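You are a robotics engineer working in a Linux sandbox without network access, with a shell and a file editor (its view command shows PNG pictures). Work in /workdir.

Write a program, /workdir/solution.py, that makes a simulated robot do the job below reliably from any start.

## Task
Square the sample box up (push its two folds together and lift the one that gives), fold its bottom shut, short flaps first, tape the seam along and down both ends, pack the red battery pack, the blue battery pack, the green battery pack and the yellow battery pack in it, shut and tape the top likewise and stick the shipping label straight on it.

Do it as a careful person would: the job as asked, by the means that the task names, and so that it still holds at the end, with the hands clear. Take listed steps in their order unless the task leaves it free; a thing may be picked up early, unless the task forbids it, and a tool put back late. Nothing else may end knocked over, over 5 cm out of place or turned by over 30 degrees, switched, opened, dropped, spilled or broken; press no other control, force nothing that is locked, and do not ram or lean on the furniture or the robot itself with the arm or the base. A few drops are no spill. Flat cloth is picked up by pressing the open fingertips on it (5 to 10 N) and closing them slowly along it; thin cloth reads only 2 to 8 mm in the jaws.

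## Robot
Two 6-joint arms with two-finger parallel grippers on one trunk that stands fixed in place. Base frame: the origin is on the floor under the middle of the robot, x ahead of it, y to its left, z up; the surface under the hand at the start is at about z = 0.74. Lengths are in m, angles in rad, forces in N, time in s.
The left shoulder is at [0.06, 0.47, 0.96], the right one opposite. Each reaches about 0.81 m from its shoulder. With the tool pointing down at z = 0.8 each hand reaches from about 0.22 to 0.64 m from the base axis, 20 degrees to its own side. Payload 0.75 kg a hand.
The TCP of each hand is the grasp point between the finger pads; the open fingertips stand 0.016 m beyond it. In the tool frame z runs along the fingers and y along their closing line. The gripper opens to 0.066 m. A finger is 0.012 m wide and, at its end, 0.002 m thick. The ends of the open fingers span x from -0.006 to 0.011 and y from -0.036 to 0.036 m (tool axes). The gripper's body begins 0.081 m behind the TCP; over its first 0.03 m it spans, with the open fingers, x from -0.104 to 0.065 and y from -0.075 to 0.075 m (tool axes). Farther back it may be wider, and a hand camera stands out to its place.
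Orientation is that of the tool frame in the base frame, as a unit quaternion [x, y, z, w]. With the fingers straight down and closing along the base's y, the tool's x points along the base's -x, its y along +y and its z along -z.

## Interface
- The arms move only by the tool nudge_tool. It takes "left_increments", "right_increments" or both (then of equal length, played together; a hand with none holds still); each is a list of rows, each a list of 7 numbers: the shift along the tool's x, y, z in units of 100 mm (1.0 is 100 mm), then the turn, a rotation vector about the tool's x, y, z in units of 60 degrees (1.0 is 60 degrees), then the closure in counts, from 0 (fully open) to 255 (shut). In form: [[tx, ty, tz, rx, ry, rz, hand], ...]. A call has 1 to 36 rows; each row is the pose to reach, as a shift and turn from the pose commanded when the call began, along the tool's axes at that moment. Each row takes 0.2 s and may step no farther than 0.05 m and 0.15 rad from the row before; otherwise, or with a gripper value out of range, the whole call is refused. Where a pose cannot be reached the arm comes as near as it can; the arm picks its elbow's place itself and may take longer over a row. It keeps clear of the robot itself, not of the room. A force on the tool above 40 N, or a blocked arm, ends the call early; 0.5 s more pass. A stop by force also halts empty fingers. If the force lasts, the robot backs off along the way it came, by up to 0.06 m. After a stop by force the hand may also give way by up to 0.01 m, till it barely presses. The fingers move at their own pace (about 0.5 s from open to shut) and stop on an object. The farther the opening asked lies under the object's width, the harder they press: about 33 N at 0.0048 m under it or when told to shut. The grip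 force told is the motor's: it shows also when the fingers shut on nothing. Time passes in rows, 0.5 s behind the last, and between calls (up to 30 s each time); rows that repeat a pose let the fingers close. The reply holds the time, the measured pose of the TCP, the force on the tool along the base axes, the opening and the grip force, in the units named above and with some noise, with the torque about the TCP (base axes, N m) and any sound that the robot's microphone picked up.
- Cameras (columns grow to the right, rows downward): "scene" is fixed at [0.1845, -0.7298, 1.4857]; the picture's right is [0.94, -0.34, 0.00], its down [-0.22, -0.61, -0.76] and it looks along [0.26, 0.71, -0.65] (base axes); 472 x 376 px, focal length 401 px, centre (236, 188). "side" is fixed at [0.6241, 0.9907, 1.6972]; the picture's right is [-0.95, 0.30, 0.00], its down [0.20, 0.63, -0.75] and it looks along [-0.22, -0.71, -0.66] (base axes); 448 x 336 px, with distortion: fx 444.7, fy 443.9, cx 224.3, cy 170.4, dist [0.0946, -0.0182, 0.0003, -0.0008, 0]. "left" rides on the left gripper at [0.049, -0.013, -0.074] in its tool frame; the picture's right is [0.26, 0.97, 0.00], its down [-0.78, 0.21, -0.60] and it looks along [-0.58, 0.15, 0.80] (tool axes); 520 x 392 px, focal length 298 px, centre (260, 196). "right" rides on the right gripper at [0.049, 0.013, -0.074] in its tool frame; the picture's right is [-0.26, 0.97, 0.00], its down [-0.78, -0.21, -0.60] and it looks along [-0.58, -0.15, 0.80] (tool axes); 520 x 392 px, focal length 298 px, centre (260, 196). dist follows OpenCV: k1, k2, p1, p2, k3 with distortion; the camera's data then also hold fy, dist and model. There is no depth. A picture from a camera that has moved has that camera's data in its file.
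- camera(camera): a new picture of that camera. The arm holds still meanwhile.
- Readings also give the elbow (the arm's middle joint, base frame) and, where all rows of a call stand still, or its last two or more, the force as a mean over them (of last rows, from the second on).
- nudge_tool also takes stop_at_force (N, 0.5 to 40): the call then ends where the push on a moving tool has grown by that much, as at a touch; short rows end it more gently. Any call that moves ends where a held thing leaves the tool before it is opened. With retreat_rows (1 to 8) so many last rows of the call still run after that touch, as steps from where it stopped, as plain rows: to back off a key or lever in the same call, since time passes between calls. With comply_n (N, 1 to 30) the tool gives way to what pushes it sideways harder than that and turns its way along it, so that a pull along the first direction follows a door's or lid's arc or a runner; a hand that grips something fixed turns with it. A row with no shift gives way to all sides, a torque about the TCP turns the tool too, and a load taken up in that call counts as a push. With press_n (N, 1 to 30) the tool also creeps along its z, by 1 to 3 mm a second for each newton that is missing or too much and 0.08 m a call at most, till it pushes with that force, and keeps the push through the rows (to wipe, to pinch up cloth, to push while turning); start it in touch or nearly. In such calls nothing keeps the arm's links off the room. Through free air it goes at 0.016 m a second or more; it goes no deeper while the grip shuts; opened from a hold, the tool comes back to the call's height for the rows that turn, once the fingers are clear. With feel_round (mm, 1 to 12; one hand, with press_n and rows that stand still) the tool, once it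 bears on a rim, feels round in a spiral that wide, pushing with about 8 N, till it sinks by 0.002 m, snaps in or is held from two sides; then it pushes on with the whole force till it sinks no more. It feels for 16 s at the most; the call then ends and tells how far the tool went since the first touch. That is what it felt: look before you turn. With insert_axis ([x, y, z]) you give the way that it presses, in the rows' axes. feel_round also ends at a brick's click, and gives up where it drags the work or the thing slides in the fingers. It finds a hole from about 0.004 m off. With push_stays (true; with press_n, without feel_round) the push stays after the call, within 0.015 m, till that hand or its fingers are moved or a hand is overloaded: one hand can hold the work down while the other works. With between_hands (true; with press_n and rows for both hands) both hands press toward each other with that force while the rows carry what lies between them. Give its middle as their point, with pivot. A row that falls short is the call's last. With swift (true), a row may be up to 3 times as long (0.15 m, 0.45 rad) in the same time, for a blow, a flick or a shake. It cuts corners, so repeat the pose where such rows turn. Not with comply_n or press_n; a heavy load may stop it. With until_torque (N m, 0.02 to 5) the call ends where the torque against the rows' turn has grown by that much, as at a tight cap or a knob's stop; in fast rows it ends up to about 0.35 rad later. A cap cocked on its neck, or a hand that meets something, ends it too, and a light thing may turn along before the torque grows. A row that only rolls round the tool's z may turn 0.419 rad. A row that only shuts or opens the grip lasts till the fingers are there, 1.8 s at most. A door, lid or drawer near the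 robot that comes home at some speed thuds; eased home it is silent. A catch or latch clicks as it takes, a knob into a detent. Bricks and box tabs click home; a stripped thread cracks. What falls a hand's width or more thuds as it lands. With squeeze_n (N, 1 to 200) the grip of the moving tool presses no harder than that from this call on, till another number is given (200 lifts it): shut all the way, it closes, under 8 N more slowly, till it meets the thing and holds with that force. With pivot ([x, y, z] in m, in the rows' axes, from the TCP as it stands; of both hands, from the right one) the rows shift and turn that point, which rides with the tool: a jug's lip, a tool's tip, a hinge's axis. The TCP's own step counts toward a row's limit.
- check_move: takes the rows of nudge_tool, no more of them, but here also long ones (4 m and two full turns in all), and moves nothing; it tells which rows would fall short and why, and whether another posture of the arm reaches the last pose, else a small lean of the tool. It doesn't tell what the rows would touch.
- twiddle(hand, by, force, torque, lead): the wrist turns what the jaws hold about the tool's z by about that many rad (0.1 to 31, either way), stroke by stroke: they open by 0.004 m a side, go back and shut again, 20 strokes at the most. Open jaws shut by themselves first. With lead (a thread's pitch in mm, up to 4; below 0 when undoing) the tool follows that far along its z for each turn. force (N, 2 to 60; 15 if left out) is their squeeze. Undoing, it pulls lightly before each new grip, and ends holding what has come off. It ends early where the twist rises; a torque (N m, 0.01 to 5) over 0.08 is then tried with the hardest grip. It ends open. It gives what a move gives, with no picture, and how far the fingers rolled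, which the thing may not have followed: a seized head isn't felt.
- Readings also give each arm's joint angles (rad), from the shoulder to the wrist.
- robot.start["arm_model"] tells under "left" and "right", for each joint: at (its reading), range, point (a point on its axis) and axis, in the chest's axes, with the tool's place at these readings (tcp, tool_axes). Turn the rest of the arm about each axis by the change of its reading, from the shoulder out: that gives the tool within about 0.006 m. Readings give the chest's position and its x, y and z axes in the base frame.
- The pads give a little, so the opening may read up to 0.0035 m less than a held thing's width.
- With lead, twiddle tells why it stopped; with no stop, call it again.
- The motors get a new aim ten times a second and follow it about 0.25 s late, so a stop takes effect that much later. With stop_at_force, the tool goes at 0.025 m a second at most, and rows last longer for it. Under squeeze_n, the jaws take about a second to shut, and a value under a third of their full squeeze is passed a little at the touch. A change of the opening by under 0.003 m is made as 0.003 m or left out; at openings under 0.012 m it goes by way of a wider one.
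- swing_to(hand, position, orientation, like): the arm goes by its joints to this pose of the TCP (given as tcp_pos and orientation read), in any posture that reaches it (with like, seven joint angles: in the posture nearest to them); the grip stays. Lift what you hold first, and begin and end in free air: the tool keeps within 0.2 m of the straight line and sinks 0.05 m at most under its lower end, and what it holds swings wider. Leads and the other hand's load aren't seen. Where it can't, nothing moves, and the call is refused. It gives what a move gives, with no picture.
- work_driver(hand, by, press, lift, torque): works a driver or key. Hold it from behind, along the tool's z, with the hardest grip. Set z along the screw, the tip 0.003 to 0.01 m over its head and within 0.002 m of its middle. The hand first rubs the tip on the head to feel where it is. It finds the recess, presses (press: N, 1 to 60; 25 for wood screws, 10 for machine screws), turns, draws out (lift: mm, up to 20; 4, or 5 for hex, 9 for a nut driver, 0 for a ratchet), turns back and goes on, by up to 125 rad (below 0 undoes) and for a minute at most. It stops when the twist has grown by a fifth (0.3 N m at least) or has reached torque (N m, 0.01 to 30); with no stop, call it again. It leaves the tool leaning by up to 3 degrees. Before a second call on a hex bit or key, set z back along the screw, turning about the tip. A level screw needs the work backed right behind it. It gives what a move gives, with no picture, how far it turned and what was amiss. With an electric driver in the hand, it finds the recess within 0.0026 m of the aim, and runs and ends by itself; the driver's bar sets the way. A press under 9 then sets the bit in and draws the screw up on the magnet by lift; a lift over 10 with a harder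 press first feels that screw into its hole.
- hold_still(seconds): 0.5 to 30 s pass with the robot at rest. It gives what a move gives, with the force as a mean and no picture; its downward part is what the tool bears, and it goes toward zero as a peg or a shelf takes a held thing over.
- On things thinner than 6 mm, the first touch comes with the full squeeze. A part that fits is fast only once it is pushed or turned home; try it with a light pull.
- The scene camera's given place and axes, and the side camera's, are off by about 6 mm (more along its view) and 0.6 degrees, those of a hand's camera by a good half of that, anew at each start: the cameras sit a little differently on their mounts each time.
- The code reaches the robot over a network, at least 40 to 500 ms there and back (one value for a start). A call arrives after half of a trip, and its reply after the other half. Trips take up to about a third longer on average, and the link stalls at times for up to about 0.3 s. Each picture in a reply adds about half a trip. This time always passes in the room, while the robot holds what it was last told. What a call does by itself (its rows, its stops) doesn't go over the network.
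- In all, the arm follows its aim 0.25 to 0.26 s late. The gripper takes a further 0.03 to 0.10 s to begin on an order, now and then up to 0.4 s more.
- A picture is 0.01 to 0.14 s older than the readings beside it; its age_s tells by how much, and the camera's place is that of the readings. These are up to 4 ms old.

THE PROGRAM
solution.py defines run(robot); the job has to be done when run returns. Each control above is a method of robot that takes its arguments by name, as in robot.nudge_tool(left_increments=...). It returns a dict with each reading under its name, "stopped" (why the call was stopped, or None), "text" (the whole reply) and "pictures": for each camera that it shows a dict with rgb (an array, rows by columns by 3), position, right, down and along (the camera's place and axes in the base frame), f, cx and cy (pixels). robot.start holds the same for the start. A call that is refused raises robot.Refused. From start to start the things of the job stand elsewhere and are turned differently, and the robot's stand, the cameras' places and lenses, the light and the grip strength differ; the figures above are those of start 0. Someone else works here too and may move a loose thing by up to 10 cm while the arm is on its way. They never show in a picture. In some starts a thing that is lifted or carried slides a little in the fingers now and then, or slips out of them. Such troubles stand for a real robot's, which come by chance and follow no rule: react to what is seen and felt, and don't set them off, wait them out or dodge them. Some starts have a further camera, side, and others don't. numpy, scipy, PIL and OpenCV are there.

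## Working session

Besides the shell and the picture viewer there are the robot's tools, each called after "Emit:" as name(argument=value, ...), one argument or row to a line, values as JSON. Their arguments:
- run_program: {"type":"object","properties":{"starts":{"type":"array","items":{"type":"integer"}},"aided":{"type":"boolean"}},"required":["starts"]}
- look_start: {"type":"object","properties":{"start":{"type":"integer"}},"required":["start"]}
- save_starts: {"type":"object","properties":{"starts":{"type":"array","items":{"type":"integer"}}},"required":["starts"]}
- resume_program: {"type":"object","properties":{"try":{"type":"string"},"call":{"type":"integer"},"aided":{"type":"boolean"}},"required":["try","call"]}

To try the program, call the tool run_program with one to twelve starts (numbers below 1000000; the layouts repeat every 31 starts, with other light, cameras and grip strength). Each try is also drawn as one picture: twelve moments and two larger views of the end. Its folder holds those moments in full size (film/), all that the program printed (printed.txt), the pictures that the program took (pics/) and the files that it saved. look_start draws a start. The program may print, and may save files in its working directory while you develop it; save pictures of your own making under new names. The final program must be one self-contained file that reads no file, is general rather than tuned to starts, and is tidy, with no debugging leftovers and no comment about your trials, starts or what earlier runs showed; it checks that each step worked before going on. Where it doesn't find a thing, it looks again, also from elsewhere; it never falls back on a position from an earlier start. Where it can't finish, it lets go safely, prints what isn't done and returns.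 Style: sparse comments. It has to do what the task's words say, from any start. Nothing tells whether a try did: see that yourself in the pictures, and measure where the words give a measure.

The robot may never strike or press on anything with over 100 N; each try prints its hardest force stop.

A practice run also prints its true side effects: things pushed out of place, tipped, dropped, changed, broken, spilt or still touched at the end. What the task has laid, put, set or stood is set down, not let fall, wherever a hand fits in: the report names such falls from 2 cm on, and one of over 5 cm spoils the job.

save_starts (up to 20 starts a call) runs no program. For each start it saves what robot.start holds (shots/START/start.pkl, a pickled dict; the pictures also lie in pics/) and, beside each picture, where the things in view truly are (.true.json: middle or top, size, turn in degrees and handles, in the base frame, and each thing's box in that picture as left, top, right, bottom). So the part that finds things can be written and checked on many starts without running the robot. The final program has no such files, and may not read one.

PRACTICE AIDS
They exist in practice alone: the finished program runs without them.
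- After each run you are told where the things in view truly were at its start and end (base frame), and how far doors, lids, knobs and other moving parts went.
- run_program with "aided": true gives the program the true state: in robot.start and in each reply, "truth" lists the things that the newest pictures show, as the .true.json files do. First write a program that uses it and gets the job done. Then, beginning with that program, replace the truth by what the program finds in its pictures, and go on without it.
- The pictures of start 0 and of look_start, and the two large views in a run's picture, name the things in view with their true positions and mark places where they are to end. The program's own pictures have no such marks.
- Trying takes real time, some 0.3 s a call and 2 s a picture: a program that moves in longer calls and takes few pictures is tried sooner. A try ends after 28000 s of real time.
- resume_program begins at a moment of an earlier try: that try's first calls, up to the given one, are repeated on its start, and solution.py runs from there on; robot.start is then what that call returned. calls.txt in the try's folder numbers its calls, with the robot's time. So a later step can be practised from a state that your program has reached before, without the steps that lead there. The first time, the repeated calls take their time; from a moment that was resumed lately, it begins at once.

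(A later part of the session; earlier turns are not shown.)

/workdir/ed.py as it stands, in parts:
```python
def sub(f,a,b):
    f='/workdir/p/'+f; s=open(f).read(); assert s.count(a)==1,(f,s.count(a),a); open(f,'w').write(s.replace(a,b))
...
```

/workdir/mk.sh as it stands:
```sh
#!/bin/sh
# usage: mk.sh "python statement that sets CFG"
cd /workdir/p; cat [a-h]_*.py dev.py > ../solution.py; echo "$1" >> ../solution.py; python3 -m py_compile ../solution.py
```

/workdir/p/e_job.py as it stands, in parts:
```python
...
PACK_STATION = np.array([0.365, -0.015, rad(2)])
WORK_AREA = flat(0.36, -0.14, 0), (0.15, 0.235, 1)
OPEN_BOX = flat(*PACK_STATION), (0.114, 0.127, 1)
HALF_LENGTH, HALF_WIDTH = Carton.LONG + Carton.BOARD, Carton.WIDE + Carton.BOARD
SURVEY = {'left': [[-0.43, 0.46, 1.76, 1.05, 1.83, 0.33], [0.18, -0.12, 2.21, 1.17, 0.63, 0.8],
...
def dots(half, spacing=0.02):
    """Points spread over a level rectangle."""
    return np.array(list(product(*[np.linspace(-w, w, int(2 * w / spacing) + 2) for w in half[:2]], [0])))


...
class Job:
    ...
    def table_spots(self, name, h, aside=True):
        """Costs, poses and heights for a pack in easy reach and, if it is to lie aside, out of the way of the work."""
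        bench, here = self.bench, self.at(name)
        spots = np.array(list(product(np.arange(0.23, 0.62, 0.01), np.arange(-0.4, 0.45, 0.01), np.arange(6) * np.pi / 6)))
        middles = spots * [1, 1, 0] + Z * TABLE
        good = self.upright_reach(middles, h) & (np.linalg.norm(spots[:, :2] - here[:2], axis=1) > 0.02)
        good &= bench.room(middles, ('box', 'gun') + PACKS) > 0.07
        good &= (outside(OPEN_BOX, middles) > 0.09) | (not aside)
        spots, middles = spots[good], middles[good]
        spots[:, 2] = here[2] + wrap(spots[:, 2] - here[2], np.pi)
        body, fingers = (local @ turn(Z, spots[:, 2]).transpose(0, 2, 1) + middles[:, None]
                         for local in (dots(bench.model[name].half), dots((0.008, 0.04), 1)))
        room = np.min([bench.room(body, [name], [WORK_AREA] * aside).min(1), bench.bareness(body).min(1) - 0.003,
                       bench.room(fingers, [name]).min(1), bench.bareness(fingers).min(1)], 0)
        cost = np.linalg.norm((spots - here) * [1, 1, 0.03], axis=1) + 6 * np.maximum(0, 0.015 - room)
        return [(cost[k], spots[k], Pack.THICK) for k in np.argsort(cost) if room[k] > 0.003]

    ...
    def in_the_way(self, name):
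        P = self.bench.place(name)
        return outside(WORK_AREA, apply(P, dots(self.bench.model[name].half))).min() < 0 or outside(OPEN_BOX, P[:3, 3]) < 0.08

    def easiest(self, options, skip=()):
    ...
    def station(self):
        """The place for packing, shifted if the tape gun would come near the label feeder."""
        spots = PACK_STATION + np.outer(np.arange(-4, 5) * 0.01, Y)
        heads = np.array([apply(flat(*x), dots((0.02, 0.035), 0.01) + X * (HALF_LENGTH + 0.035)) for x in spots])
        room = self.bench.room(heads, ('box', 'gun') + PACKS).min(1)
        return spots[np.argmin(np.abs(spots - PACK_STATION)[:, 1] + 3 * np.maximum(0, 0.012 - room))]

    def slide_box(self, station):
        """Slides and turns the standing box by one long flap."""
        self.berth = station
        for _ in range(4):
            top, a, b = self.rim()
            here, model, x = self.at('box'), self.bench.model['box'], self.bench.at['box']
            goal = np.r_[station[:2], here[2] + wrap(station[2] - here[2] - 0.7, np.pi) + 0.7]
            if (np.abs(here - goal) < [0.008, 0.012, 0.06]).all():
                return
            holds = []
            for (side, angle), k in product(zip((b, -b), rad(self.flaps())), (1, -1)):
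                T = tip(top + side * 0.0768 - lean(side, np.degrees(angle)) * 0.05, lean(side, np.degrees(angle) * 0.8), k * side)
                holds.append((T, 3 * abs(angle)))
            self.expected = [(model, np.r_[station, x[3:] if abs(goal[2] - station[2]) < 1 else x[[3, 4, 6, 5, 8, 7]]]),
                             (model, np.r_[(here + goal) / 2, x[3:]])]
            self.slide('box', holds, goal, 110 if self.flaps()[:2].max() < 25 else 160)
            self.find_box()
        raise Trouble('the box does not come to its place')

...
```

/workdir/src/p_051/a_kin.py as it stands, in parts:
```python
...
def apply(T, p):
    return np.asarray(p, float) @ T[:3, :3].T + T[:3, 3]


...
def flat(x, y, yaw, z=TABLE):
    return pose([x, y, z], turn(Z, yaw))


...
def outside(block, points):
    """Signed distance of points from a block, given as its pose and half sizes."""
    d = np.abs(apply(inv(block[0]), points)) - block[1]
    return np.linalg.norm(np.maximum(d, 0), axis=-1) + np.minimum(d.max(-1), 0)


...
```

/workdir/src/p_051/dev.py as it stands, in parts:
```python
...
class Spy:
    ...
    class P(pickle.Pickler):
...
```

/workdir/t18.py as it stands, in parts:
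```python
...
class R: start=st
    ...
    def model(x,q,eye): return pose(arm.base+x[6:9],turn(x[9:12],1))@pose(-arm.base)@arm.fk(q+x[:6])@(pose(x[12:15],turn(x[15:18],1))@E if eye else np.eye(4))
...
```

```bash
cd /workdir; sed -n 701,1061p p/e_job.py
```

```text
        paths = {h: [[outside_flap(h, 0.03 + first / 1500, way), outside_flap(h, 0, way)]
                     + [press(h, angle, way)[0] for angle in np.linspace(first, 152, 6)] for way in ways] for h in HANDS}
        taken = {h: ways[k] for h, k in self.both(paths, (SHUT, SHUT)).items()}
        self.expect(short=90)
        rig.follow({h: outside_flap(h, 0) for h in HANDS})
        rig.settle(*HANDS, near=0.002)
        rig.follow({h: [press(h, angle) for angle in np.linspace(first, 90, 7)] for h in HANDS}, step=0.008)
        for h in HANDS:
            rig.steer(h, Z)
        rig.follow({h: [press(h, angle) for angle in np.linspace(100, 152, 6)] for h in HANDS}, step=0.008)
        rig.wait(5 if first < 45 else 2)
        rig.follow({h: [press(h, 125)[0], press(h, 100)[0], shift(press(h, 90)[0], Z * 0.1 + k * Y * 0.04)]
                    for h, k in SIDE.items()}, step=0.01)
        self.find_box()

    def on_long_flap(self, h, angle, outer, slant):
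        """The tool pose with the fingertips on the outer or inner face of a long flap, and the way to push."""
        top, a, b = self.rim()
        e = SIDE[h] * b
        n = (e * np.cos(rad(angle)) + Z * np.sin(rad(angle))) * (1 if outer else -1)
        p = top + e * 0.0768 + (Z * np.cos(rad(angle)) - e * np.sin(rad(angle))) * 0.055 + n * (0.002 if outer else 0.004)
        return tip(p, lean(-e, slant), b), -n

    def fold_long_flaps(self):
        rig, first = self.rig, self.flaps()[:2].min()

        def press(h, angle, force=None):
            T, way = self.on_long_flap(h, angle, True, np.interp(angle, [-45, 0, 60], [55, 35, 30]))
            return T, way * (5 * np.clip((angle - first) / 60 + 0.1, 0, 1) if force is None else force)

        def off(h, y, z):
            return shift(press(h, first)[0], SIDE[h] * self.rim()[2] * y + Z * z)

        self.both({h: [[off(h, 0.05, 0.04), press(h, first)[0], press(h, 90)[0]]] for h in HANDS}, (SHUT, SHUT))
        self.expect(long=50, short=90)
        rig.follow({h: [off(h, 0.04, 0), shift(press(h, first)[0], -0.008 * press(h, first, 1)[1])] for h in HANDS})
        rig.settle(*HANDS, near=0.002)
        rig.follow({h: [press(h, angle) for angle in np.linspace(first, 80, 13)] + [press(h, 90), press(h, 90, 11)]
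                    for h in HANDS}, step=0.008, rest=1)
        rig.follow({h: [press(h, angle)[0] for angle in (85, 65, 45)] + [shift(press(h, 45)[0], Z * 0.06 + k * Y * 0.1)]
                    for h, k in SIDE.items()}, step=0.012)
        self.find_box()
        if self.flaps()[:2].min() < 38:
            raise Trouble('a long flap stands up again')

    def spread_long_flaps(self):
        rig = self.rig

        def press(h, angle):
            T, way = self.on_long_flap(h, angle, False, np.interp(angle, [-60, 0], [35, 20]))
            return T, way * 4 * np.clip(-angle / 50, 0, 1)

        def inside(h, z):
            return shift(press(h, 0)[0], Z * z - SIDE[h] * self.rim()[2] * 0.012)

        self.both({h: [[inside(h, 0.05), inside(h, 0), press(h, -85)[0]]] for h in HANDS}, (SHUT, SHUT))
        self.expect(long=-40)
        rig.settle(*HANDS, near=0.002)
        rig.follow({h: [inside(h, 0)] + [press(h, angle) for angle in np.linspace(0, -85, 9)] for h in HANDS},
                   step=0.008, rest=1)
        rig.follow({h: [press(h, -60)[0], press(h, -38)[0], up(press(h, -25)[0], 0.07)] for h in HANDS}, step=0.012)
        self.find_box()
        if self.flaps()[:2].max() > -25:
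            raise Trouble('the long flaps are not spread')

    # ------------------------------------------------------------ tape

    def find_gun(self):
        """Its home goes along with it if someone else has moved it."""
        before = self.at('gun')
        self.bench.find('gun', hands=['right'])
        if not self.gun_handled:
            self.gun_home = (before if self.gun_home is None else self.gun_home) + self.at('gun') - before
        self.gun_handled = False

    def gun_off(self, x):
        return gap(flat(*x), flat(*self.at('gun')))

    @staticmethod
    def gun_way(x, H):
        """Tool poses that lift the gun from x and roll it upright, low over the table."""
        G, aside = flat(*x), Y * np.clip(-0.42 - x[1], 0, 0.15)
        return [shift(G @ about(HeldGun.PINCH, turn(X, share * np.pi / 2)), Z * z + aside * share) @ inv(H)
                for z, share in ((0, 0), (0.02, 0), (0.035, 0.15), (0.05, 0.3), (0.08, 0.65), (0.11, 1))]

    def handy(self, x, limit):
        """The nearest place, turned from x by up to the limit, from which the wrist can roll the gun upright."""
        arm = self.rig.arm['right']
        for angle in rad(np.arange(0, limit + 1, 3)):
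            turned = plan(flat(*x) @ about(HeldGun.PINCH, turn(Z, angle)))
            way = self.gun_way(turned, HeldGun.GRIPPED)
            for q in arm.postures(way[0]):
                Q = arm.track(q, way)
                if Q is not None and q[3] > 0 and q[4] > 0.2 and arm.margin(Q) > 0.15:
                    return turned, q
        return None, None

    def slide_gun(self, goal):
        if goal is None:
            raise Trouble('the tape gun is out of reach')
        G, here = self.bench.place('gun'), self.at('gun')
        holds = [(G @ tip(HeldGun.PINCH + [-0.015, 0, 0.005], lean(X, tilt), k * Y), abs(tilt) / 20)
                 for tilt, k in product((0, 12, 25), (1, -1))]
        self.gun_handled = True
        self.slide('gun', holds, here + [*(goal - here)[:2], wrap(goal[2] - here[2])], 50)
        self.bench.note('gun', self.bench.model['gun'], np.r_[goal, 0])

    def take_gun(self):
        rig, h = self.rig, 'right'
        for _ in range(4):
            self.find_gun()
            x, q = self.handy(self.at('gun'), 9)
            if q is None or self.gun_off(self.gun_home)[0] > 0.05:
                self.slide_gun(self.handy(self.gun_home, 60)[0])
                continue
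            way = self.gun_way(x, HeldGun.GRIPPED)
            over, near = (shift(way[0], Z * z - 0.03 * way[0][:3, 2]) for z in (0.085, 0.04))
            if self.approach('gun', (h, [over, near]), rig.arm[h].nearest(rig.arm[h].postures(over), q)):
                break
        else:
            raise Trouble('the tape gun is not where it was seen')
        rig.jaws(h, 50)
        rig.follow({h: way[0]}, step=0.008)
        rig.settle(h)
        self.gun_handled, self.holding[h] = True, self.return_gun
        self.bench.note('gun', self.bench.model['gun'], np.r_[x, 0])
        rig.jaws(h, SHUT)
        self.hold_gun(HeldGun.GRIPPED)
        rig.blocks['gun'] = []
        rig.follow({h: way[1:]}, step=0.01)
        self.gun_rest = rig.goal[h]

    def hold_gun(self, H):
        arm = self.rig.arm['right']
        if not 0.016 < self.rig.width['right'] < 0.028:
            raise Trouble('the tape gun is not in the fingers')
        self.gun = H
        arm.carry(np.c_[apply(H, Gun.BALLS[:, :3]), Gun.BALLS[:, 3]], 4.0, apply(H, [0.02, 0, 0.025]))
        arm.point = apply(H, Gun.ROLLER)

    def measure_gun(self):
        view = self.rig.shoot('right')[0]
        view.place = self.rig.arm['right'].eye
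        model = HeldGun(self.gun)
        x, share = snap([view], model, np.zeros(6), model.spread, (25, 15, 8, 5, 3))
        self.hold_gun(model.place(x))

    def return_gun(self):
        rig, h = self.rig, 'right'
        arm, way = rig.arm[h], self.gun_way(self.at('gun'), self.gun)
        if rig.width[h] > 0.012:
            if gap(rig.aim(h), way[-1])[0] > 0.2:
                rig.go(h, arm.nearest(arm.postures(way[-1]), self.gun_rest), step=0.025)
            rig.follow({h: way[-2:0:-1]}, step=0.01)
            rig.settle(h)
            rig.follow({h: way[0]}, step=0.004, rest=1)
        else:
            self.bench.note('gun', self.bench.model['gun'], np.r_[apply(rig.now(h), self.gun[:3, 3])[:2], self.at('gun')[2], 0])
        self.holding.pop(h, None)
        arm.carry()
        arm.point = TIP
        rig.jaws(h, 50)
        rig.follow({h: shift(rig.aim(h), 0.085 * Z - 0.03 * rig.aim(h)[:3, 2])})
        self.bench.note('gun', self.bench.model['gun'], self.bench.at['gun'])

    def stow_gun(self):
        for _ in range(4):
            self.find_gun()
            if (self.gun_off(self.gun_home) < [0.03, rad(20)]).all():
                return
            self.slide_gun(self.gun_home)
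        raise Trouble('the tape gun is not back in its place')

    def sealed(self):
        return self.flaps()[:2].min() > 62 and all(self.taped(h, -k * self.rim()[1]) for h, k in SIDE.items())

    def tape(self):
        if not self.sealed():
            if (gap(flat(*self.at('box')), flat(*self.berth)) > [0.022, 0.09]).any() and self.flaps()[:2].max() < 62:
                self.slide_box(self.berth)
            self.lay_strip()
            self.find_box()
            if not self.sealed():
                raise Trouble('the tape does not hold the seam and both ends')
        self.bench.at['box'][5:] = np.pi / 2

    def lay_strip(self):
        """Up the far end, along the seam while the left hand holds the flaps, and down the near end."""
        rig, h, radius, force = self.rig, 'right', 0.012, 6
        top, a, b = self.rim()
        top, W = top + Z * Carton.BOARD / 2, HALF_LENGTH + radius

        def roll(d, z, pitch, along=0.0, down=0.0):
            R = turn(b, rad(pitch)) @ np.column_stack([a, Z, -b])
            return pose(top + a * d + Z * z - R @ Gun.ROLLER, R) @ inv(self.gun), a * along - Z * down

        def run(*stations, step=0.004, rest=0, pressing=None):
            rig.follow({h: [roll(*station) for station in stations]}, step=step, swing=0.06, rest=rest)
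            if pressing is None:
                rig.settle(h, tries=2, near=0.0015)
            else:
                rig.steer(h, pressing)

        def astride(z):
            return tip(top - a * 0.015 + Z * z, lean(a, 40), b, [-0.003, 0, 0.016])

        def beside(k, y, z):
            return tip(top + b * y + Z * z, lean(-b, 40), k * a)

        rig.park('left')
        self.take_gun()
        start = shift(roll(0.13, 0.06, 60)[0], -b * 0.15)
        postures = [q for q in rig.arm[h].postures(start) if q[4] > 0]
        if not postures:
            raise Trouble('the seam is out of reach')
        rig.go(h, postures[0], step=0.025)
        self.measure_gun()
        for checked in (False, True):
            rig.enter('left', [[astride(0.07), astride(0)]], OPEN, skip=['box'])
            if checked or self.confirm_box(['left']):
                break
        rig.settle('left', near=0.002)
        self.expect(long=90)
        rig.follow({'left': [astride(0.045), (astride(0.015), -6 * Z)]}, step=0.008)
        rig.steer('left', Z)
        rig.follow({'left': [(astride(0), -10 * Z), (astride(0), -15 * Z)]}, step=0.006)
        run((0.14, 0.055, 68), (W + 0.01, 0.025, 74), step=0.02)
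        run((W + 0.008, -0.01, 78), (W + 0.007, -0.036, 82), step=0.008)
        run((W, -0.036, 82), (W, -0.036, 82, -force), rest=2, pressing=a)
        for z, pitch in ((-0.022, 81), (-0.008, 78)):
            run((W, z, pitch, -force, -1), step=0.003, pressing=a)
        run((W, -0.006, 78), (W, radius + 0.002, 75))
        run((W - 0.017, radius + 0.003, 75))
        run((W - 0.017, radius, 75), (W - 0.017, radius, 75, 0, force), rest=1, pressing=Z)
        for d in (0.085, 0.055):
            run((d, radius, 75, -1, force), step=0.005, pressing=Z)
        rig.follow({'left': [astride(0.005), shift(astride(0.04), -a * 0.02)]}, step=0.01)
        k, q, _ = rig.choose('left', [[beside(k, 0.09, 0.04), beside(k, 0.056, 0)] for k in (1, -1)], skip=['box', h])
        k = (1, -1)[k]
        rig.sweep('left', q, grip=OPEN)
        rig.follow({'left': beside(k, 0.056, 0.02)})
        rig.settle('left', tries=1, near=0.002)
        rig.follow({'left': [beside(k, 0.056, 0.002), (beside(k, 0.056, 0.002), -12 * Z)]}, step=0.006)
        for d, pitch in ((0.02, 70), (-0.02, 63), (-0.055, 55), (-0.085, 45), (-0.108, 35)):
            run((d, radius, pitch, -1, force), step=0.006, pressing=Z)
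        run((-0.11, radius, 35), (-W - 0.003, radius, 35), (-W - 0.003, -0.008, 35))
        run((-W, -0.008, 35), (-W, -0.008, 35, force), rest=1, pressing=a)
        for z in (-0.026, -0.045):
            run((-W, z, 35, force, 1), pressing=a)
        rig.follow({h: [roll(-W, -0.045, 35), roll(-W - 0.008, -0.041, 35), roll(-W - 0.012, 0.085, 35)]}, step=0.01)
        rig.follow({'left': [beside(k, 0.056, 0.01), beside(k, 0.17, 0.1)]})
        self.return_gun()

    def taped(self, h, end):
        """Whether the strip, deeper in colour than the card, lies down this end and, clear of glare, on the seam beyond."""
        top, _, b = self.rim()
        corner = top + end * HALF_LENGTH + Z * Carton.BOARD / 2
        view = self.rig.look(h, corner, lean(-end, 38), 0.24)
        tone = np.log(cv2.GaussianBlur(view.rgb, (0, 0), 1) + np.float32(6))

        def depth(line, *offsets):
            points = np.vstack([line + b * y for y in offsets])
            values = sample(tone[..., 0] - tone[..., 2], view.project(points))[view.shows(points)]
            return np.median(values) if len(values) > 4 else np.nan

        lines = [corner - np.outer(np.linspace(*span, 9), way)
                 for way, span in ((end, (0.1, 0.16)), (end, (0.16, 0.21)), (Z, (0.014, 0.028)))]
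        return not any(depth(line, y, y * 1.6) < depth(line, -0.06, -0.045, 0.045, 0.06) + 0.15
                       for line in lines for y in (-0.007, 0.007))

    # ------------------------------------------------------------ label

    def label_paths(self):
        """Ways to draw the label off its feeder, more steeply if the box is near, and to lay it on the box."""
        L, options = self.bench.place('label'), []
        middle = flat(*self.at('box'), self.rim()[0][2] + Carton.BOARD / 2) @ pose(0.02 * X)
        for h, k, pitch, yaw in product(HANDS, (1, -1), (65, 55, 45, 35), (0, 12, 24)):
            way = turn(Z, rad(-SIDE[h] * yaw)) @ X
            top = middle @ pose(np.clip(0.015 * SIDE[h] - middle[1, 3], -0.03, 0.03) * Y)

            def held(d, z, pitch):
                return tip([d, 0, z], lean(way, pitch), k * Z)

            A = L @ held(-0.048, 0, pitch)
            draw = [up(shift(A, -0.045 * A[:3, 2]), 0.04), shift(A, -0.025 * A[:3, 2]), A]
            draw += [L @ held(-0.048 - d, z + t * (65 - pitch) / 1000, pitch + t * (63 - pitch))
                     for d, z, t in ((0.015, 0.01, 0.15), (0.04, 0.03, 0.5), (0.08, 0.05, 0.85), (0.12, 0.11, 1))]
            lay = [top @ held(d, z, 63)
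                   for d, z in ((-0.031, 0.1), (-0.031, 0.065), (-0.039, 0.045), (-0.045, 0.02), (-0.048, 0.007))]
            away = [top @ held(*station) for station in ((-0.059, 0.008, 60), (-0.066, 0.018, 54), (-0.066, 0.07, 50))]
            options.append((h, draw + lay + away, (65 - pitch) / 15 + yaw / 12, top))
        return options

    def stick_label(self):
        rig, bench = self.rig, self.bench
        for _ in range(3):
            bench.find('label', hands=[self.nearer(bench.place('label')[:3, 3])])
            option, q = self.easiest(self.label_paths(), ['label'])
            if not option:
                raise Trouble('the label is out of reach')
            if self.approach('label', option, q):
                break
        else:
            raise Trouble('the label is not where it was seen')
        h, path, _, goal = option
        other, draw, lay, away = OTHER[h], path[:8], path[8:12], path[12:]
        rig.jaws(h, 155)
        rig.follow({h: draw[2]}, step=0.008)
        rig.settle(h)
        rig.jaws(h, SHUT)
        rig.follow({h: draw[3:]}, step=0.008)
        rig.settle(h)
        rig.follow({h: lay}, step=0.005)
        rig.settle(h, tries=1)

        def dab(k, slant, d, y, z):
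            return goal @ tip([d, y, z], lean(SIDE[h] * Y, slant), k * X)

        ways = list(product((1, -1), (15, 30, 45)))
        places = (-0.025, 0), (-0.046, 0), (-0.046, 0.025), (-0.046, -0.025), (0.045, -0.025), (0.045, 0.025)
        way = ways[rig.enter(other, [[dab(*way, 0.035, 0, 0.06)] + [dab(*way, *p, 0) for p in places] for way in ways],
                             SHUT, [slant / 30 for _, slant in ways], ['box', h])]

        def press(d, y):
            rig.follow({other: [dab(*way, d, y, 0.012), dab(*way, d, y, 0), (dab(*way, d, y, 0), -7 * Z)]}, step=0.008, rest=1)

        def lift(d, y):
            rig.follow({other: [dab(*way, d, y, 0), dab(*way, d, y, 0.012)]})

        press(0.04, 0)
        lift(0.04, 0)
        press(0.004, 0)
        rig.jaws(h, 215)
        rig.follow({h: away}, step=0.005)
        lift(0.004, 0)
        rig.park(h)
        for d, y in places:
            press(d, y)
            lift(d, y)
        rig.follow({other: dab(*way, 0.035, 0, 0.07)})
        rig.park(other)
        rig.blocks['feeder'] = rig.blocks['label']
        bench.find('label', (Label(goal[2, 3] - TABLE), np.r_[plan(goal), 0]), hands=[h])
        if abs(wrap(self.at('label')[2] - plan(goal)[2], np.pi)) > rad(10):
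            print('the label is not straight')

    def steps(self):
        def closing(end):
            return [('fold the short %s flaps' % end, self.fold_short_flaps),
                    *[('turn the box for taping', self.slide_box, TAPE_STATION)] * (end == 'bottom'),
                    ('fold the long %s flaps' % end, self.fold_long_flaps), ('tape the ' + end, self.tape),
                    ('put the tape gun back', self.stow_gun)]

        return [('find the things', self.bench.survey), ('clear the place for the box', self.tidy, self.in_the_way),
                ('bring the box to its place', self.bring_box), ('fetch the far packs', self.tidy, self.far_off),
                ('square the box up', self.square), ('stand the box bottom up', self.stand_up), *closing('bottom'),
                ('tip the box on its end', self.lay_on_end), ('set the box upright', self.set_upright),
                ('place the box for packing', lambda: self.slide_box(self.station())),
                ('spread the top flaps', self.spread_long_flaps),
                *[('pack the %s battery pack' % name, self.pack, name) for name in PACKS], *closing('top'),
                ('stick the label on', self.stick_label)]
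```

```bash
cd /workdir; cat dry.py; cat dryall.sh; cat ed.py; cat lglib.py; cat lg.py; cat fv.py
```

```text
exec(open('off.py').read()); exec(open('lay.py').read().split("if __name__")[0])
import traceback,faulthandler
class Bot:
    Refused=KeyError
    def __init__(s): s.start=pickle.load(open('shots/0/start.pkl','rb'))
def play(self,tracks,grips=None,pushes=None,**o):
    f=sys._getframe(1); where=[]
    while f and f.f_code.co_name not in ('<module>','attempt','dry'): where.append('%s:%d'%(f.f_code.co_name,f.f_lineno)); f=f.f_back
    for h,tr in tracks.items():
        tr=np.array(tr); j=np.abs(np.diff(np.vstack([self.goal[h],tr]),axis=0)).max()
        self.goal[h]=self.q[h]=self.sent[h]=tr[-1]; self.grip[h]=(grips or {}).get(h,self.grip[h])
        self.width[h]=max(0.066*(1-self.grip[h]/255),0.0504 if any(w.startswith("carry") for w in where) else 0.022 if h=="right" and any(w.startswith("lay_strip") for w in where) else 0)
        if pushes: self.push[h]=pushes[h][-1]
        if j>0.45: NOTE.append((where[::-1][:2],h,'jump %.2f'%j))
        if self.arm[h].margin(tr)<0.03: NOTE.append((where[::-1][:2],h,'margin %.2f'%self.arm[h].margin(tr)))
    for h,tr in tracks.items():
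        c,r=self.arm[h].balls(np.array(tr),self.width[h],False)
        for name,bl in self.blocks.items():
            d=min([(outside(b,c)-r).min() for b in bl],default=1)
            if d<-0.002 and name!='box' and not(name=='gun' and 'gun' in ' '.join(where)): NOTE.append((where[::-1][:2],h,'%s %.3f'%(name,d)))
        c,r=self.arm[h].balls(np.array(tr),self.width[h]); o,s=self.arm[OTHER[h]].balls(np.array(tracks.get(OTHER[h],[self.goal[OTHER[h]]])),self.width[OTHER[h]])
        d=(np.linalg.norm(c[:,:,None]-o[:,None],axis=-1)-r[:,None]-s).min()
        if d<0.003: NOTE.append((where[::-1][:2],h,'other arm %.3f'%d))
    self.rows+=len(tr)+3
Rig.wait=lambda *a:None; Rig.play=play; Rig.shoot=lambda s,h:(None,s.goal[h]); Rig.rows=0
def find(self,name,*g,hands=HANDS):
    m,x=(g or [(self.model[name],self.at[name])])[0]; self.note(name,m,x); self.watch(m,np.array(x,float),hands,0); return 0
Bench.find=find; Bench.unmoved=lambda *a:True; Job.taped=lambda s,h,e:(s.rig.look(h,s.rim()[0]+e*HALF_LENGTH,lean(-e,38),0.24),1); Job.in_box=lambda s,n:np.linalg.norm((s.at(n)-s.at("box"))[:2])<0.03 and (s.packed.append(n) or s.rig.blocks.update({n:[]}) or True); Job.measure_gun=lambda s:None; Job.sealed=lambda s:s.flaps()[0]>62 and [s.taped(h,-k*s.rim()[1]) for h,k in SIDE.items()]
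def survey(self):
    T=layout(S); g=lambda n:[t for t in T if t['name']==n]
    fs=sorted(glob.glob('runs/*_start*/survey.pkl')); fs=[f for f in fs if int(f.split('start')[1].split('/')[0])%31==S and os.path.exists(f.replace('survey','ck01'))]
    if fs:
        b=U(open(fs[-1].replace('survey','ck01'),'rb')).load()[0].bench; self.bare=b.bare
        for n in b.at: self.note(n,b.model[n],b.at[n])
    else:
        t=(g('sample box') or [dict(centre=[0.42,-0.25],yaw=-90)])[0]; a=rad(t['yaw']); c=np.array(t['centre'][:2])+0.075*np.array([np.cos(a),np.sin(a)])
        self.note('box',FlatCarton(),np.r_[c,a,FlatCarton.REST]); self.note('gun',Gun(),[0.44,min(-0.45,c[1]-0.29),rad(S%7*6-18),0])
        t=g('shipping label')[0]; self.note('label',Label(),[*t['centre'][:2],rad(t['yaw']+90),0]); ly=t['centre'][1]
        for n,t in zip(np.random.default_rng(S).permutation(PACKS),g('battery pack')): self.note(str(n),Pack(str(n)),[*t['centre'][:2],rad(t['yaw']),0])
        cb=(g('clipboard') or [dict(centre=[0.5,ly+0.27])])[0]['centre']; G=ground_map(TABLE,0.005)
        bare=(G[...,0]>cb[0]-0.28)&(G[...,1]<cb[1]+0.1)&(outside((flat(cb[0],cb[1],0),(0.115,0.08,1)),G)>0)&(G[...,0]<0.66)
        self.bare=cv2.distanceTransform(bare.astype(np.uint8),cv2.DIST_L2,5)*0.005
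    self.rig.floor=0.79
    for h in HANDS: self.rig.park(h)
class U(pickle.Unpickler):
    def persistent_load(self,name): return globals()[name]
Bench.survey=survey
for S in map(int,sys.argv[1:]):
    faulthandler.dump_traceback_later(150,exit=True); job=Job(Bot()); t0=time.time(); print('#### layout',S)
    for k,(text,action,*args) in enumerate(job.steps()):
        NOTE=[]; t1=time.time()
        try: action(*args); err=None
        except Exception as e: err=traceback.format_exc(limit=-3) if not isinstance(e,Trouble) else str(e)+' '+str([(f.name,f.lineno) for f in traceback.extract_tb(e.__traceback__)[1:4]])
        N={}
        for w,h,s in NOTE: N.setdefault((w[0],h,s.split()[0]),s)
        if N or err or time.time()-t1>25: print(k,text,'%.0fs'%(time.time()-t1),[(a[0],a[1][0],b) for a,b in N.items()],err or '')
        if k==3: print('  packs',[(n[0],*job.at(n)[:2].round(2).tolist(),round(np.degrees(job.at(n)[2])),int(job.bench.model[n].height/0.02)) for n in PACKS])
        if err: break
    print('  %.0f s cpu, %.0f s robot, box'%(time.time()-t0,job.rig.rows*0.2),job.at('box').round(3))
if os.environ.get('X'): exec(os.environ['X'])
(timeout 560 python3 -u dry.py ${1:-0 1 2 3 4 5 6 7 8 9 10 11 12 13 14 15} > v/d1.txt 2>&1 & timeout 560 python3 -u dry.py ${2:-16 17 18 19 20 21 22 23 24 25 26 27 28 29 30} > v/d2.txt 2>&1; wait); cat v/d1.txt v/d2.txt | grep -v "packs \[\|s cpu" | cut -c1-200 | tr '\n' '~' | sed 's/~#### layout/ #/g' | tr '~' '\n' | head -60
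def sub(f,a,b):
    f='/workdir/p/'+f; s=open(f).read(); assert s.count(a)==1,(f,s.count(a),a); open(f,'w').write(s.replace(a,b))
def cut(f,a,b,new):
    f='/workdir/p/'+f; s=open(f).read(); i=s.index(a); j=s.index(b,i+1) if b else len(s); open(f,'w').write(s[:i]+new+s[j:])
exec(open('off.py').read())
class U(pickle.Unpickler):
    def persistent_load(self,name): return globals()[name]
def ld(run,f='log.pkl'): return U(open('/workdir/runs/%s/%s'%(run,f),'rb')).load()
def job_at(run,k): return ld(run,'ck%02d.pkl'%k)[0]
def unpack(p):
    png,f,mid,place,free=p; rgb=cv2.imdecode(png,1); v=View(dict(rgb=rgb,f=f,cx=mid[0]+.5,cy=mid[1]+.5),place); v.free=np.unpackbits(free)[:rgb.shape[0]*rgb.shape[1]].reshape(rgb.shape[:2]).astype(np.float32); return v
def show(run,a,b,hands=HANDS,pt=TIP):
    L,F=ld(run); rig=job_at(run,int(sorted(glob.glob('runs/%s/ck*'%run))[-1][-6:-4])).rig
    for e in L:
        if a<=e['n']<=b and e['call']!='camera':
            rig.take(e['reply']); s='%d %s'%(e['n'],','.join(w for w in e['where'][:2]))
            for h in hands:
                if h+'_increments' in e['args']:
                    A=rig.arm[h].tool(e['goal'][h]); N=rig.now(h); p=apply(N,pt)
                    s+=' | %s at %s miss %s rot %s push %s F %s w %.1f'%(h[0],(p*1000).round().astype(int),((p-apply(A,pt))*1000).round().astype(int),np.degrees(rotvec(N[:3,:3]@A[:3,:3].T)).round().astype(int),e['push'][h].round().astype(int),rig.force(h).round().astype(int),rig.width[h]*1000)
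            if '|' in s: print(s.replace('  ',' ').replace('  ',' ').replace('[ ','['),e['reply']['stopped'] or '',' '.join('%s %.0f'%(t['name'][11:],t['now']) for t in e['reply'].get('truth') or [] if t['name'] in WATCH))
WATCH=['sample box right wall']
def overlay(f,xs,scale=1.5,model=None):
    ims=[]
    for p in f['views'][-1][:4]:
        v=unpack(p); im=None; m=model or f['guesses'][f['k'] if isinstance(f['k'],int) else 0][0]
        for x,c in zip(xs,((0,255,0),(255,0,255),(0,255,255))):
            P,_=m.lines(x); im=draw(v,P[m.visible(x,P,v)],scale,c,im)
        ims.append(im)
    return ims
def getf(run,n): return [f for f in ld(run)[1] if f['n']==n][-1]
def tru(f): return np.where(np.isnan(f['true']),f['x'],f['true'])
exec(open('lglib.py').read())
show(sys.argv[1],int(sys.argv[2]),int(sys.argv[3]),sys.argv[4:] or HANDS)
exec(open('lglib.py').read())
if __name__=='__main__' and sys.argv[0]=='fv.py':
    ims=[]
    for run,n in zip(sys.argv[1::2],sys.argv[2::2]):
        f=getf(run,int(n)); ims+=overlay(f,[f['x']]+([tru(f)] if f['true'] is not None else []),float(os.environ.get('S',1.3)))
    grid(ims,2)
```

```bash
cd /workdir; time python3 dry.py 10 2>&1 | tail -20; cat off.py; cat lay.py | head -40
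```

```text
#### layout 10
  packs [('r', 0.31, 0.21, 0, 4), ('b', 0.31, 0.21, 0, 3), ('g', 0.31, 0.21, 0, 2), ('y', 0.31, 0.21, 0, 1)]
12 set the box upright 1s [('set_upright:644', 'l', 'red -0.008'), ('set_upright:644', 'l', 'blue -0.002')] 
16 pack the blue battery pack 6s [] the blue is out of reach [('pack', 379), ('set_aside', 339), ('drag', 407)]
  35 s cpu, 718 s robot, box [0.365 0.015 0.035]
import pickle,sys,glob,time,os
for f in sorted(glob.glob('/workdir/p/[a-h]_*.py')): exec(compile(open(f).read(),f,'exec'))
np.set_printoptions(suppress=True,linewidth=200,precision=4)
def load(run): return pickle.load(open('/workdir/runs/%s/log.pkl'%run,'rb'))
def campose(p):
    u,_,vt=np.linalg.svd(np.column_stack([p['right'],p['down'],p['along']])); return pose(p['position'],u@vt)
def tcp(r,h): return pose(r[h+'_tcp_pos'],Rot.from_quat(r[h+'_orientation']).as_matrix())
def draw(view,pts,scale=1,col=(0,255,0),im=None):
    im=cv2.resize(view.rgb[...,::-1],None,fx=scale,fy=scale,interpolation=cv2.INTER_CUBIC) if im is None else im
    for u in (view.project(pts)+0.5)*scale-0.5:
        if np.abs(u).max()<5000: cv2.circle(im,tuple((u*16).astype(int)),10,col,-1,cv2.LINE_AA,4)
    return im
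def grid(ims,cols,name='v/a.png'):
    h=max(i.shape[0] for i in ims); w=max(i.shape[1] for i in ims); ims=[np.pad(i,((0,h-i.shape[0]),(0,w-i.shape[1]),(0,0))) for i in ims]
    ims+=[ims[0]*0]*(-len(ims)%cols); cv2.imwrite('/workdir/'+name,np.vstack([np.hstack(ims[i:i+cols]) for i in range(0,len(ims),cols)]))
def survey(run):
    st,L=load(run); arms={h:Arm(h) for h in HANDS}
    for h in HANDS: arms[h].eye=inv(tcp(st,h))@campose(st['pictures'][h])
    shots=[(e['args']['camera'],e['q'][e['args']['camera']],View(e['reply']['pictures'][e['args']['camera']],None)) for e in L if e['call']=='camera' and e['args']['camera'] in HANDS][:22]
    Q=[arms[h].nearest(arms[h].ik(campose(e['reply']['pictures'][h])@inv(arms[h].eye)),e['q'][h]) for e in L if e['call']=='camera' for h in [e['args']['camera']] if h in HANDS][:22]
    if os.environ.get('V'): print([np.abs(np.degrees(a-s[1])).max().round(2) for a,s in zip(Q,shots)],[e['reply']['pictures'][e['args']['camera']]['age_s'] for e in L if e['call']=='camera'][:8],L[4]['reply']['pictures'] if 0 else '')
    shots=[(h,q,v) for (h,_,v),q in zip(shots,Q)]
    T={}
    for e in L:
        if e['call']=='camera':
            for t in e['reply'].get('truth') or []: T[(t['name'],*np.round(t.get('centre',t.get('top')),2)[:2])]=t
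    return arms,shots,list(T.values())
import json,glob,numpy as np,cv2
def layout(s):
    T={}
    for f in sorted(glob.glob('shots/%d/pics/*.true.json'%s)):
        d=json.load(open(f)); d=d if isinstance(d,list) else d.get('things',d)
        for t in d:
            c=t.get('centre',t.get('top')); T[(t['name'],round(c[0],2),round(c[1],2))]=t
    return list(T.values())
def rect(t):
    c=np.array(t.get('centre',t.get('top')))[:2]; a=np.radians(t.get('yaw',0)); s=np.array(t['size'][:2])/2
    R=np.array([[np.cos(a),-np.sin(a)],[np.sin(a),np.cos(a)]]); return c+(np.array([[1,1],[1,-1],[-1,-1],[-1,1]])*s)@R.T
if __name__=='__main__':
    im=np.full((560,1100,3),255,np.uint8); px=lambda p: np.c_[(0.55-p[:,1])*800,(0.85-p[:,0])*800].round().astype(np.int32)
    col={'label feeder':(0,0,0),'shipping label':(255,0,255),'red tape gun':(0,0,255),'clipboard':(0,150,0),'battery pack':(255,160,100),'spare tape roll':(0,160,255)}
    names=set()
    for s in range(31):
        for t in layout(s):
            names.add(t['name'])
            if 'size' in t and not t['name'].startswith('sample box'): cv2.polylines(im,[px(rect(t))],True,col.get(t['name'],(170,170,170)),1)
            if t['name']=='label feeder' and t['centre'][1]<0.12: print(s,t['centre'],t['yaw'],end='; ')
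    for x in np.arange(0.2,0.85,0.1): cv2.putText(im,'%.1f'%x,(0,int((0.85-x)*800)+4),0,0.4,(0,0,0))
    for y in np.arange(-0.8,0.55,0.1): cv2.putText(im,'%.1f'%y,(int((0.55-y)*800)-12,555),0,0.4,(0,0,0))
    for c,k in (((0.39,-0.11),(0,200,200)),((0.37,-0.015),(200,200,0))): cv2.polylines(im,[px(rect(dict(centre=c,yaw=14,size=(0.227,0.157))))],True,k,2)
    cv2.imwrite('v/a.png',im); print(sorted(n for n in names if not n.startswith('sample')))
real	0m35.582s
user	0m34.616s
sys	0m0.525s
```

```bash
cd /workdir; cat > e.py <<'EOF'
from ed import *
sub('e_job.py',"OPEN_BOX = flat(*PACK_STATION), (0.114, 0.127, 1)\n","")
sub('e_job.py',"(outside(OPEN_BOX, middles) > 0.09)","(outside(self.open_box(), middles) > 0.09)")
sub('e_job.py',"""        return outside(WORK_AREA, apply(P, dots(self.bench.model[name].half))).min() < 0 or outside(OPEN_BOX, P[:3, 3]) < 0.08
""","""        return (outside(WORK_AREA, apply(P, dots(self.bench.model[name].half))).min() < 0
                or outside(self.open_box(), P[:3, 3]) < 0.08)
""")
sub('e_job.py',"""    def slide_box(self, station):
""","""    def open_box(self):
        return flat(*self.station()), (0.114, 0.127, 1)

    def slide_box(self, station):
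""")
EOF
python3 e.py; sh dryall.sh "10 12 7 13 16 21 22 23" "0 1 2 3 4 5 6 8 9 11"
```

```text
#### layout 10 # 12 # 7
12 set the box upright 1s [('set_upright:644', 'l', 'red -0.003')]  # 13
5 stand the box bottom up 1s [('stand_up:638', 'l', 'platform -0.006')]  # 16 # 21
9 tape the bottom 3s [('tape:884', 'r', 'platform -0.009')] 
21 tape the top 2s [('tape:884', 'r', 'platform -0.009')]  # 22
23 stick the label on 1s [('stick_label:1039', 'l', 'other arm 0.002')]  # 23
12 set the box upright 1s [('set_upright:644', 'l', 'red -0.002')]  # 0 # 1 # 2 # 3
23 stick the label on 2s [('stick_label:1039', 'l', 'other arm -0.001')]  # 4 # 5
23 stick the label on 1s [('stick_label:1039', 'l', 'other arm 0.003')]  # 6 # 8
23 stick the label on 1s [('stick_label:1039', 'l', 'other arm 0.003')]  # 9
12 set the box upright 1s [('set_upright:644', 'l', 'red -0.005')]  # 11
23 stick the label on 1s [('stick_label:1039', 'l', 'other arm 0.003')] 
```

```bash
cd /workdir; ./mk.sh "CFG.update(fix=False,strict=False)"; cp -r p src/p_052
```

```text
(no output)
```

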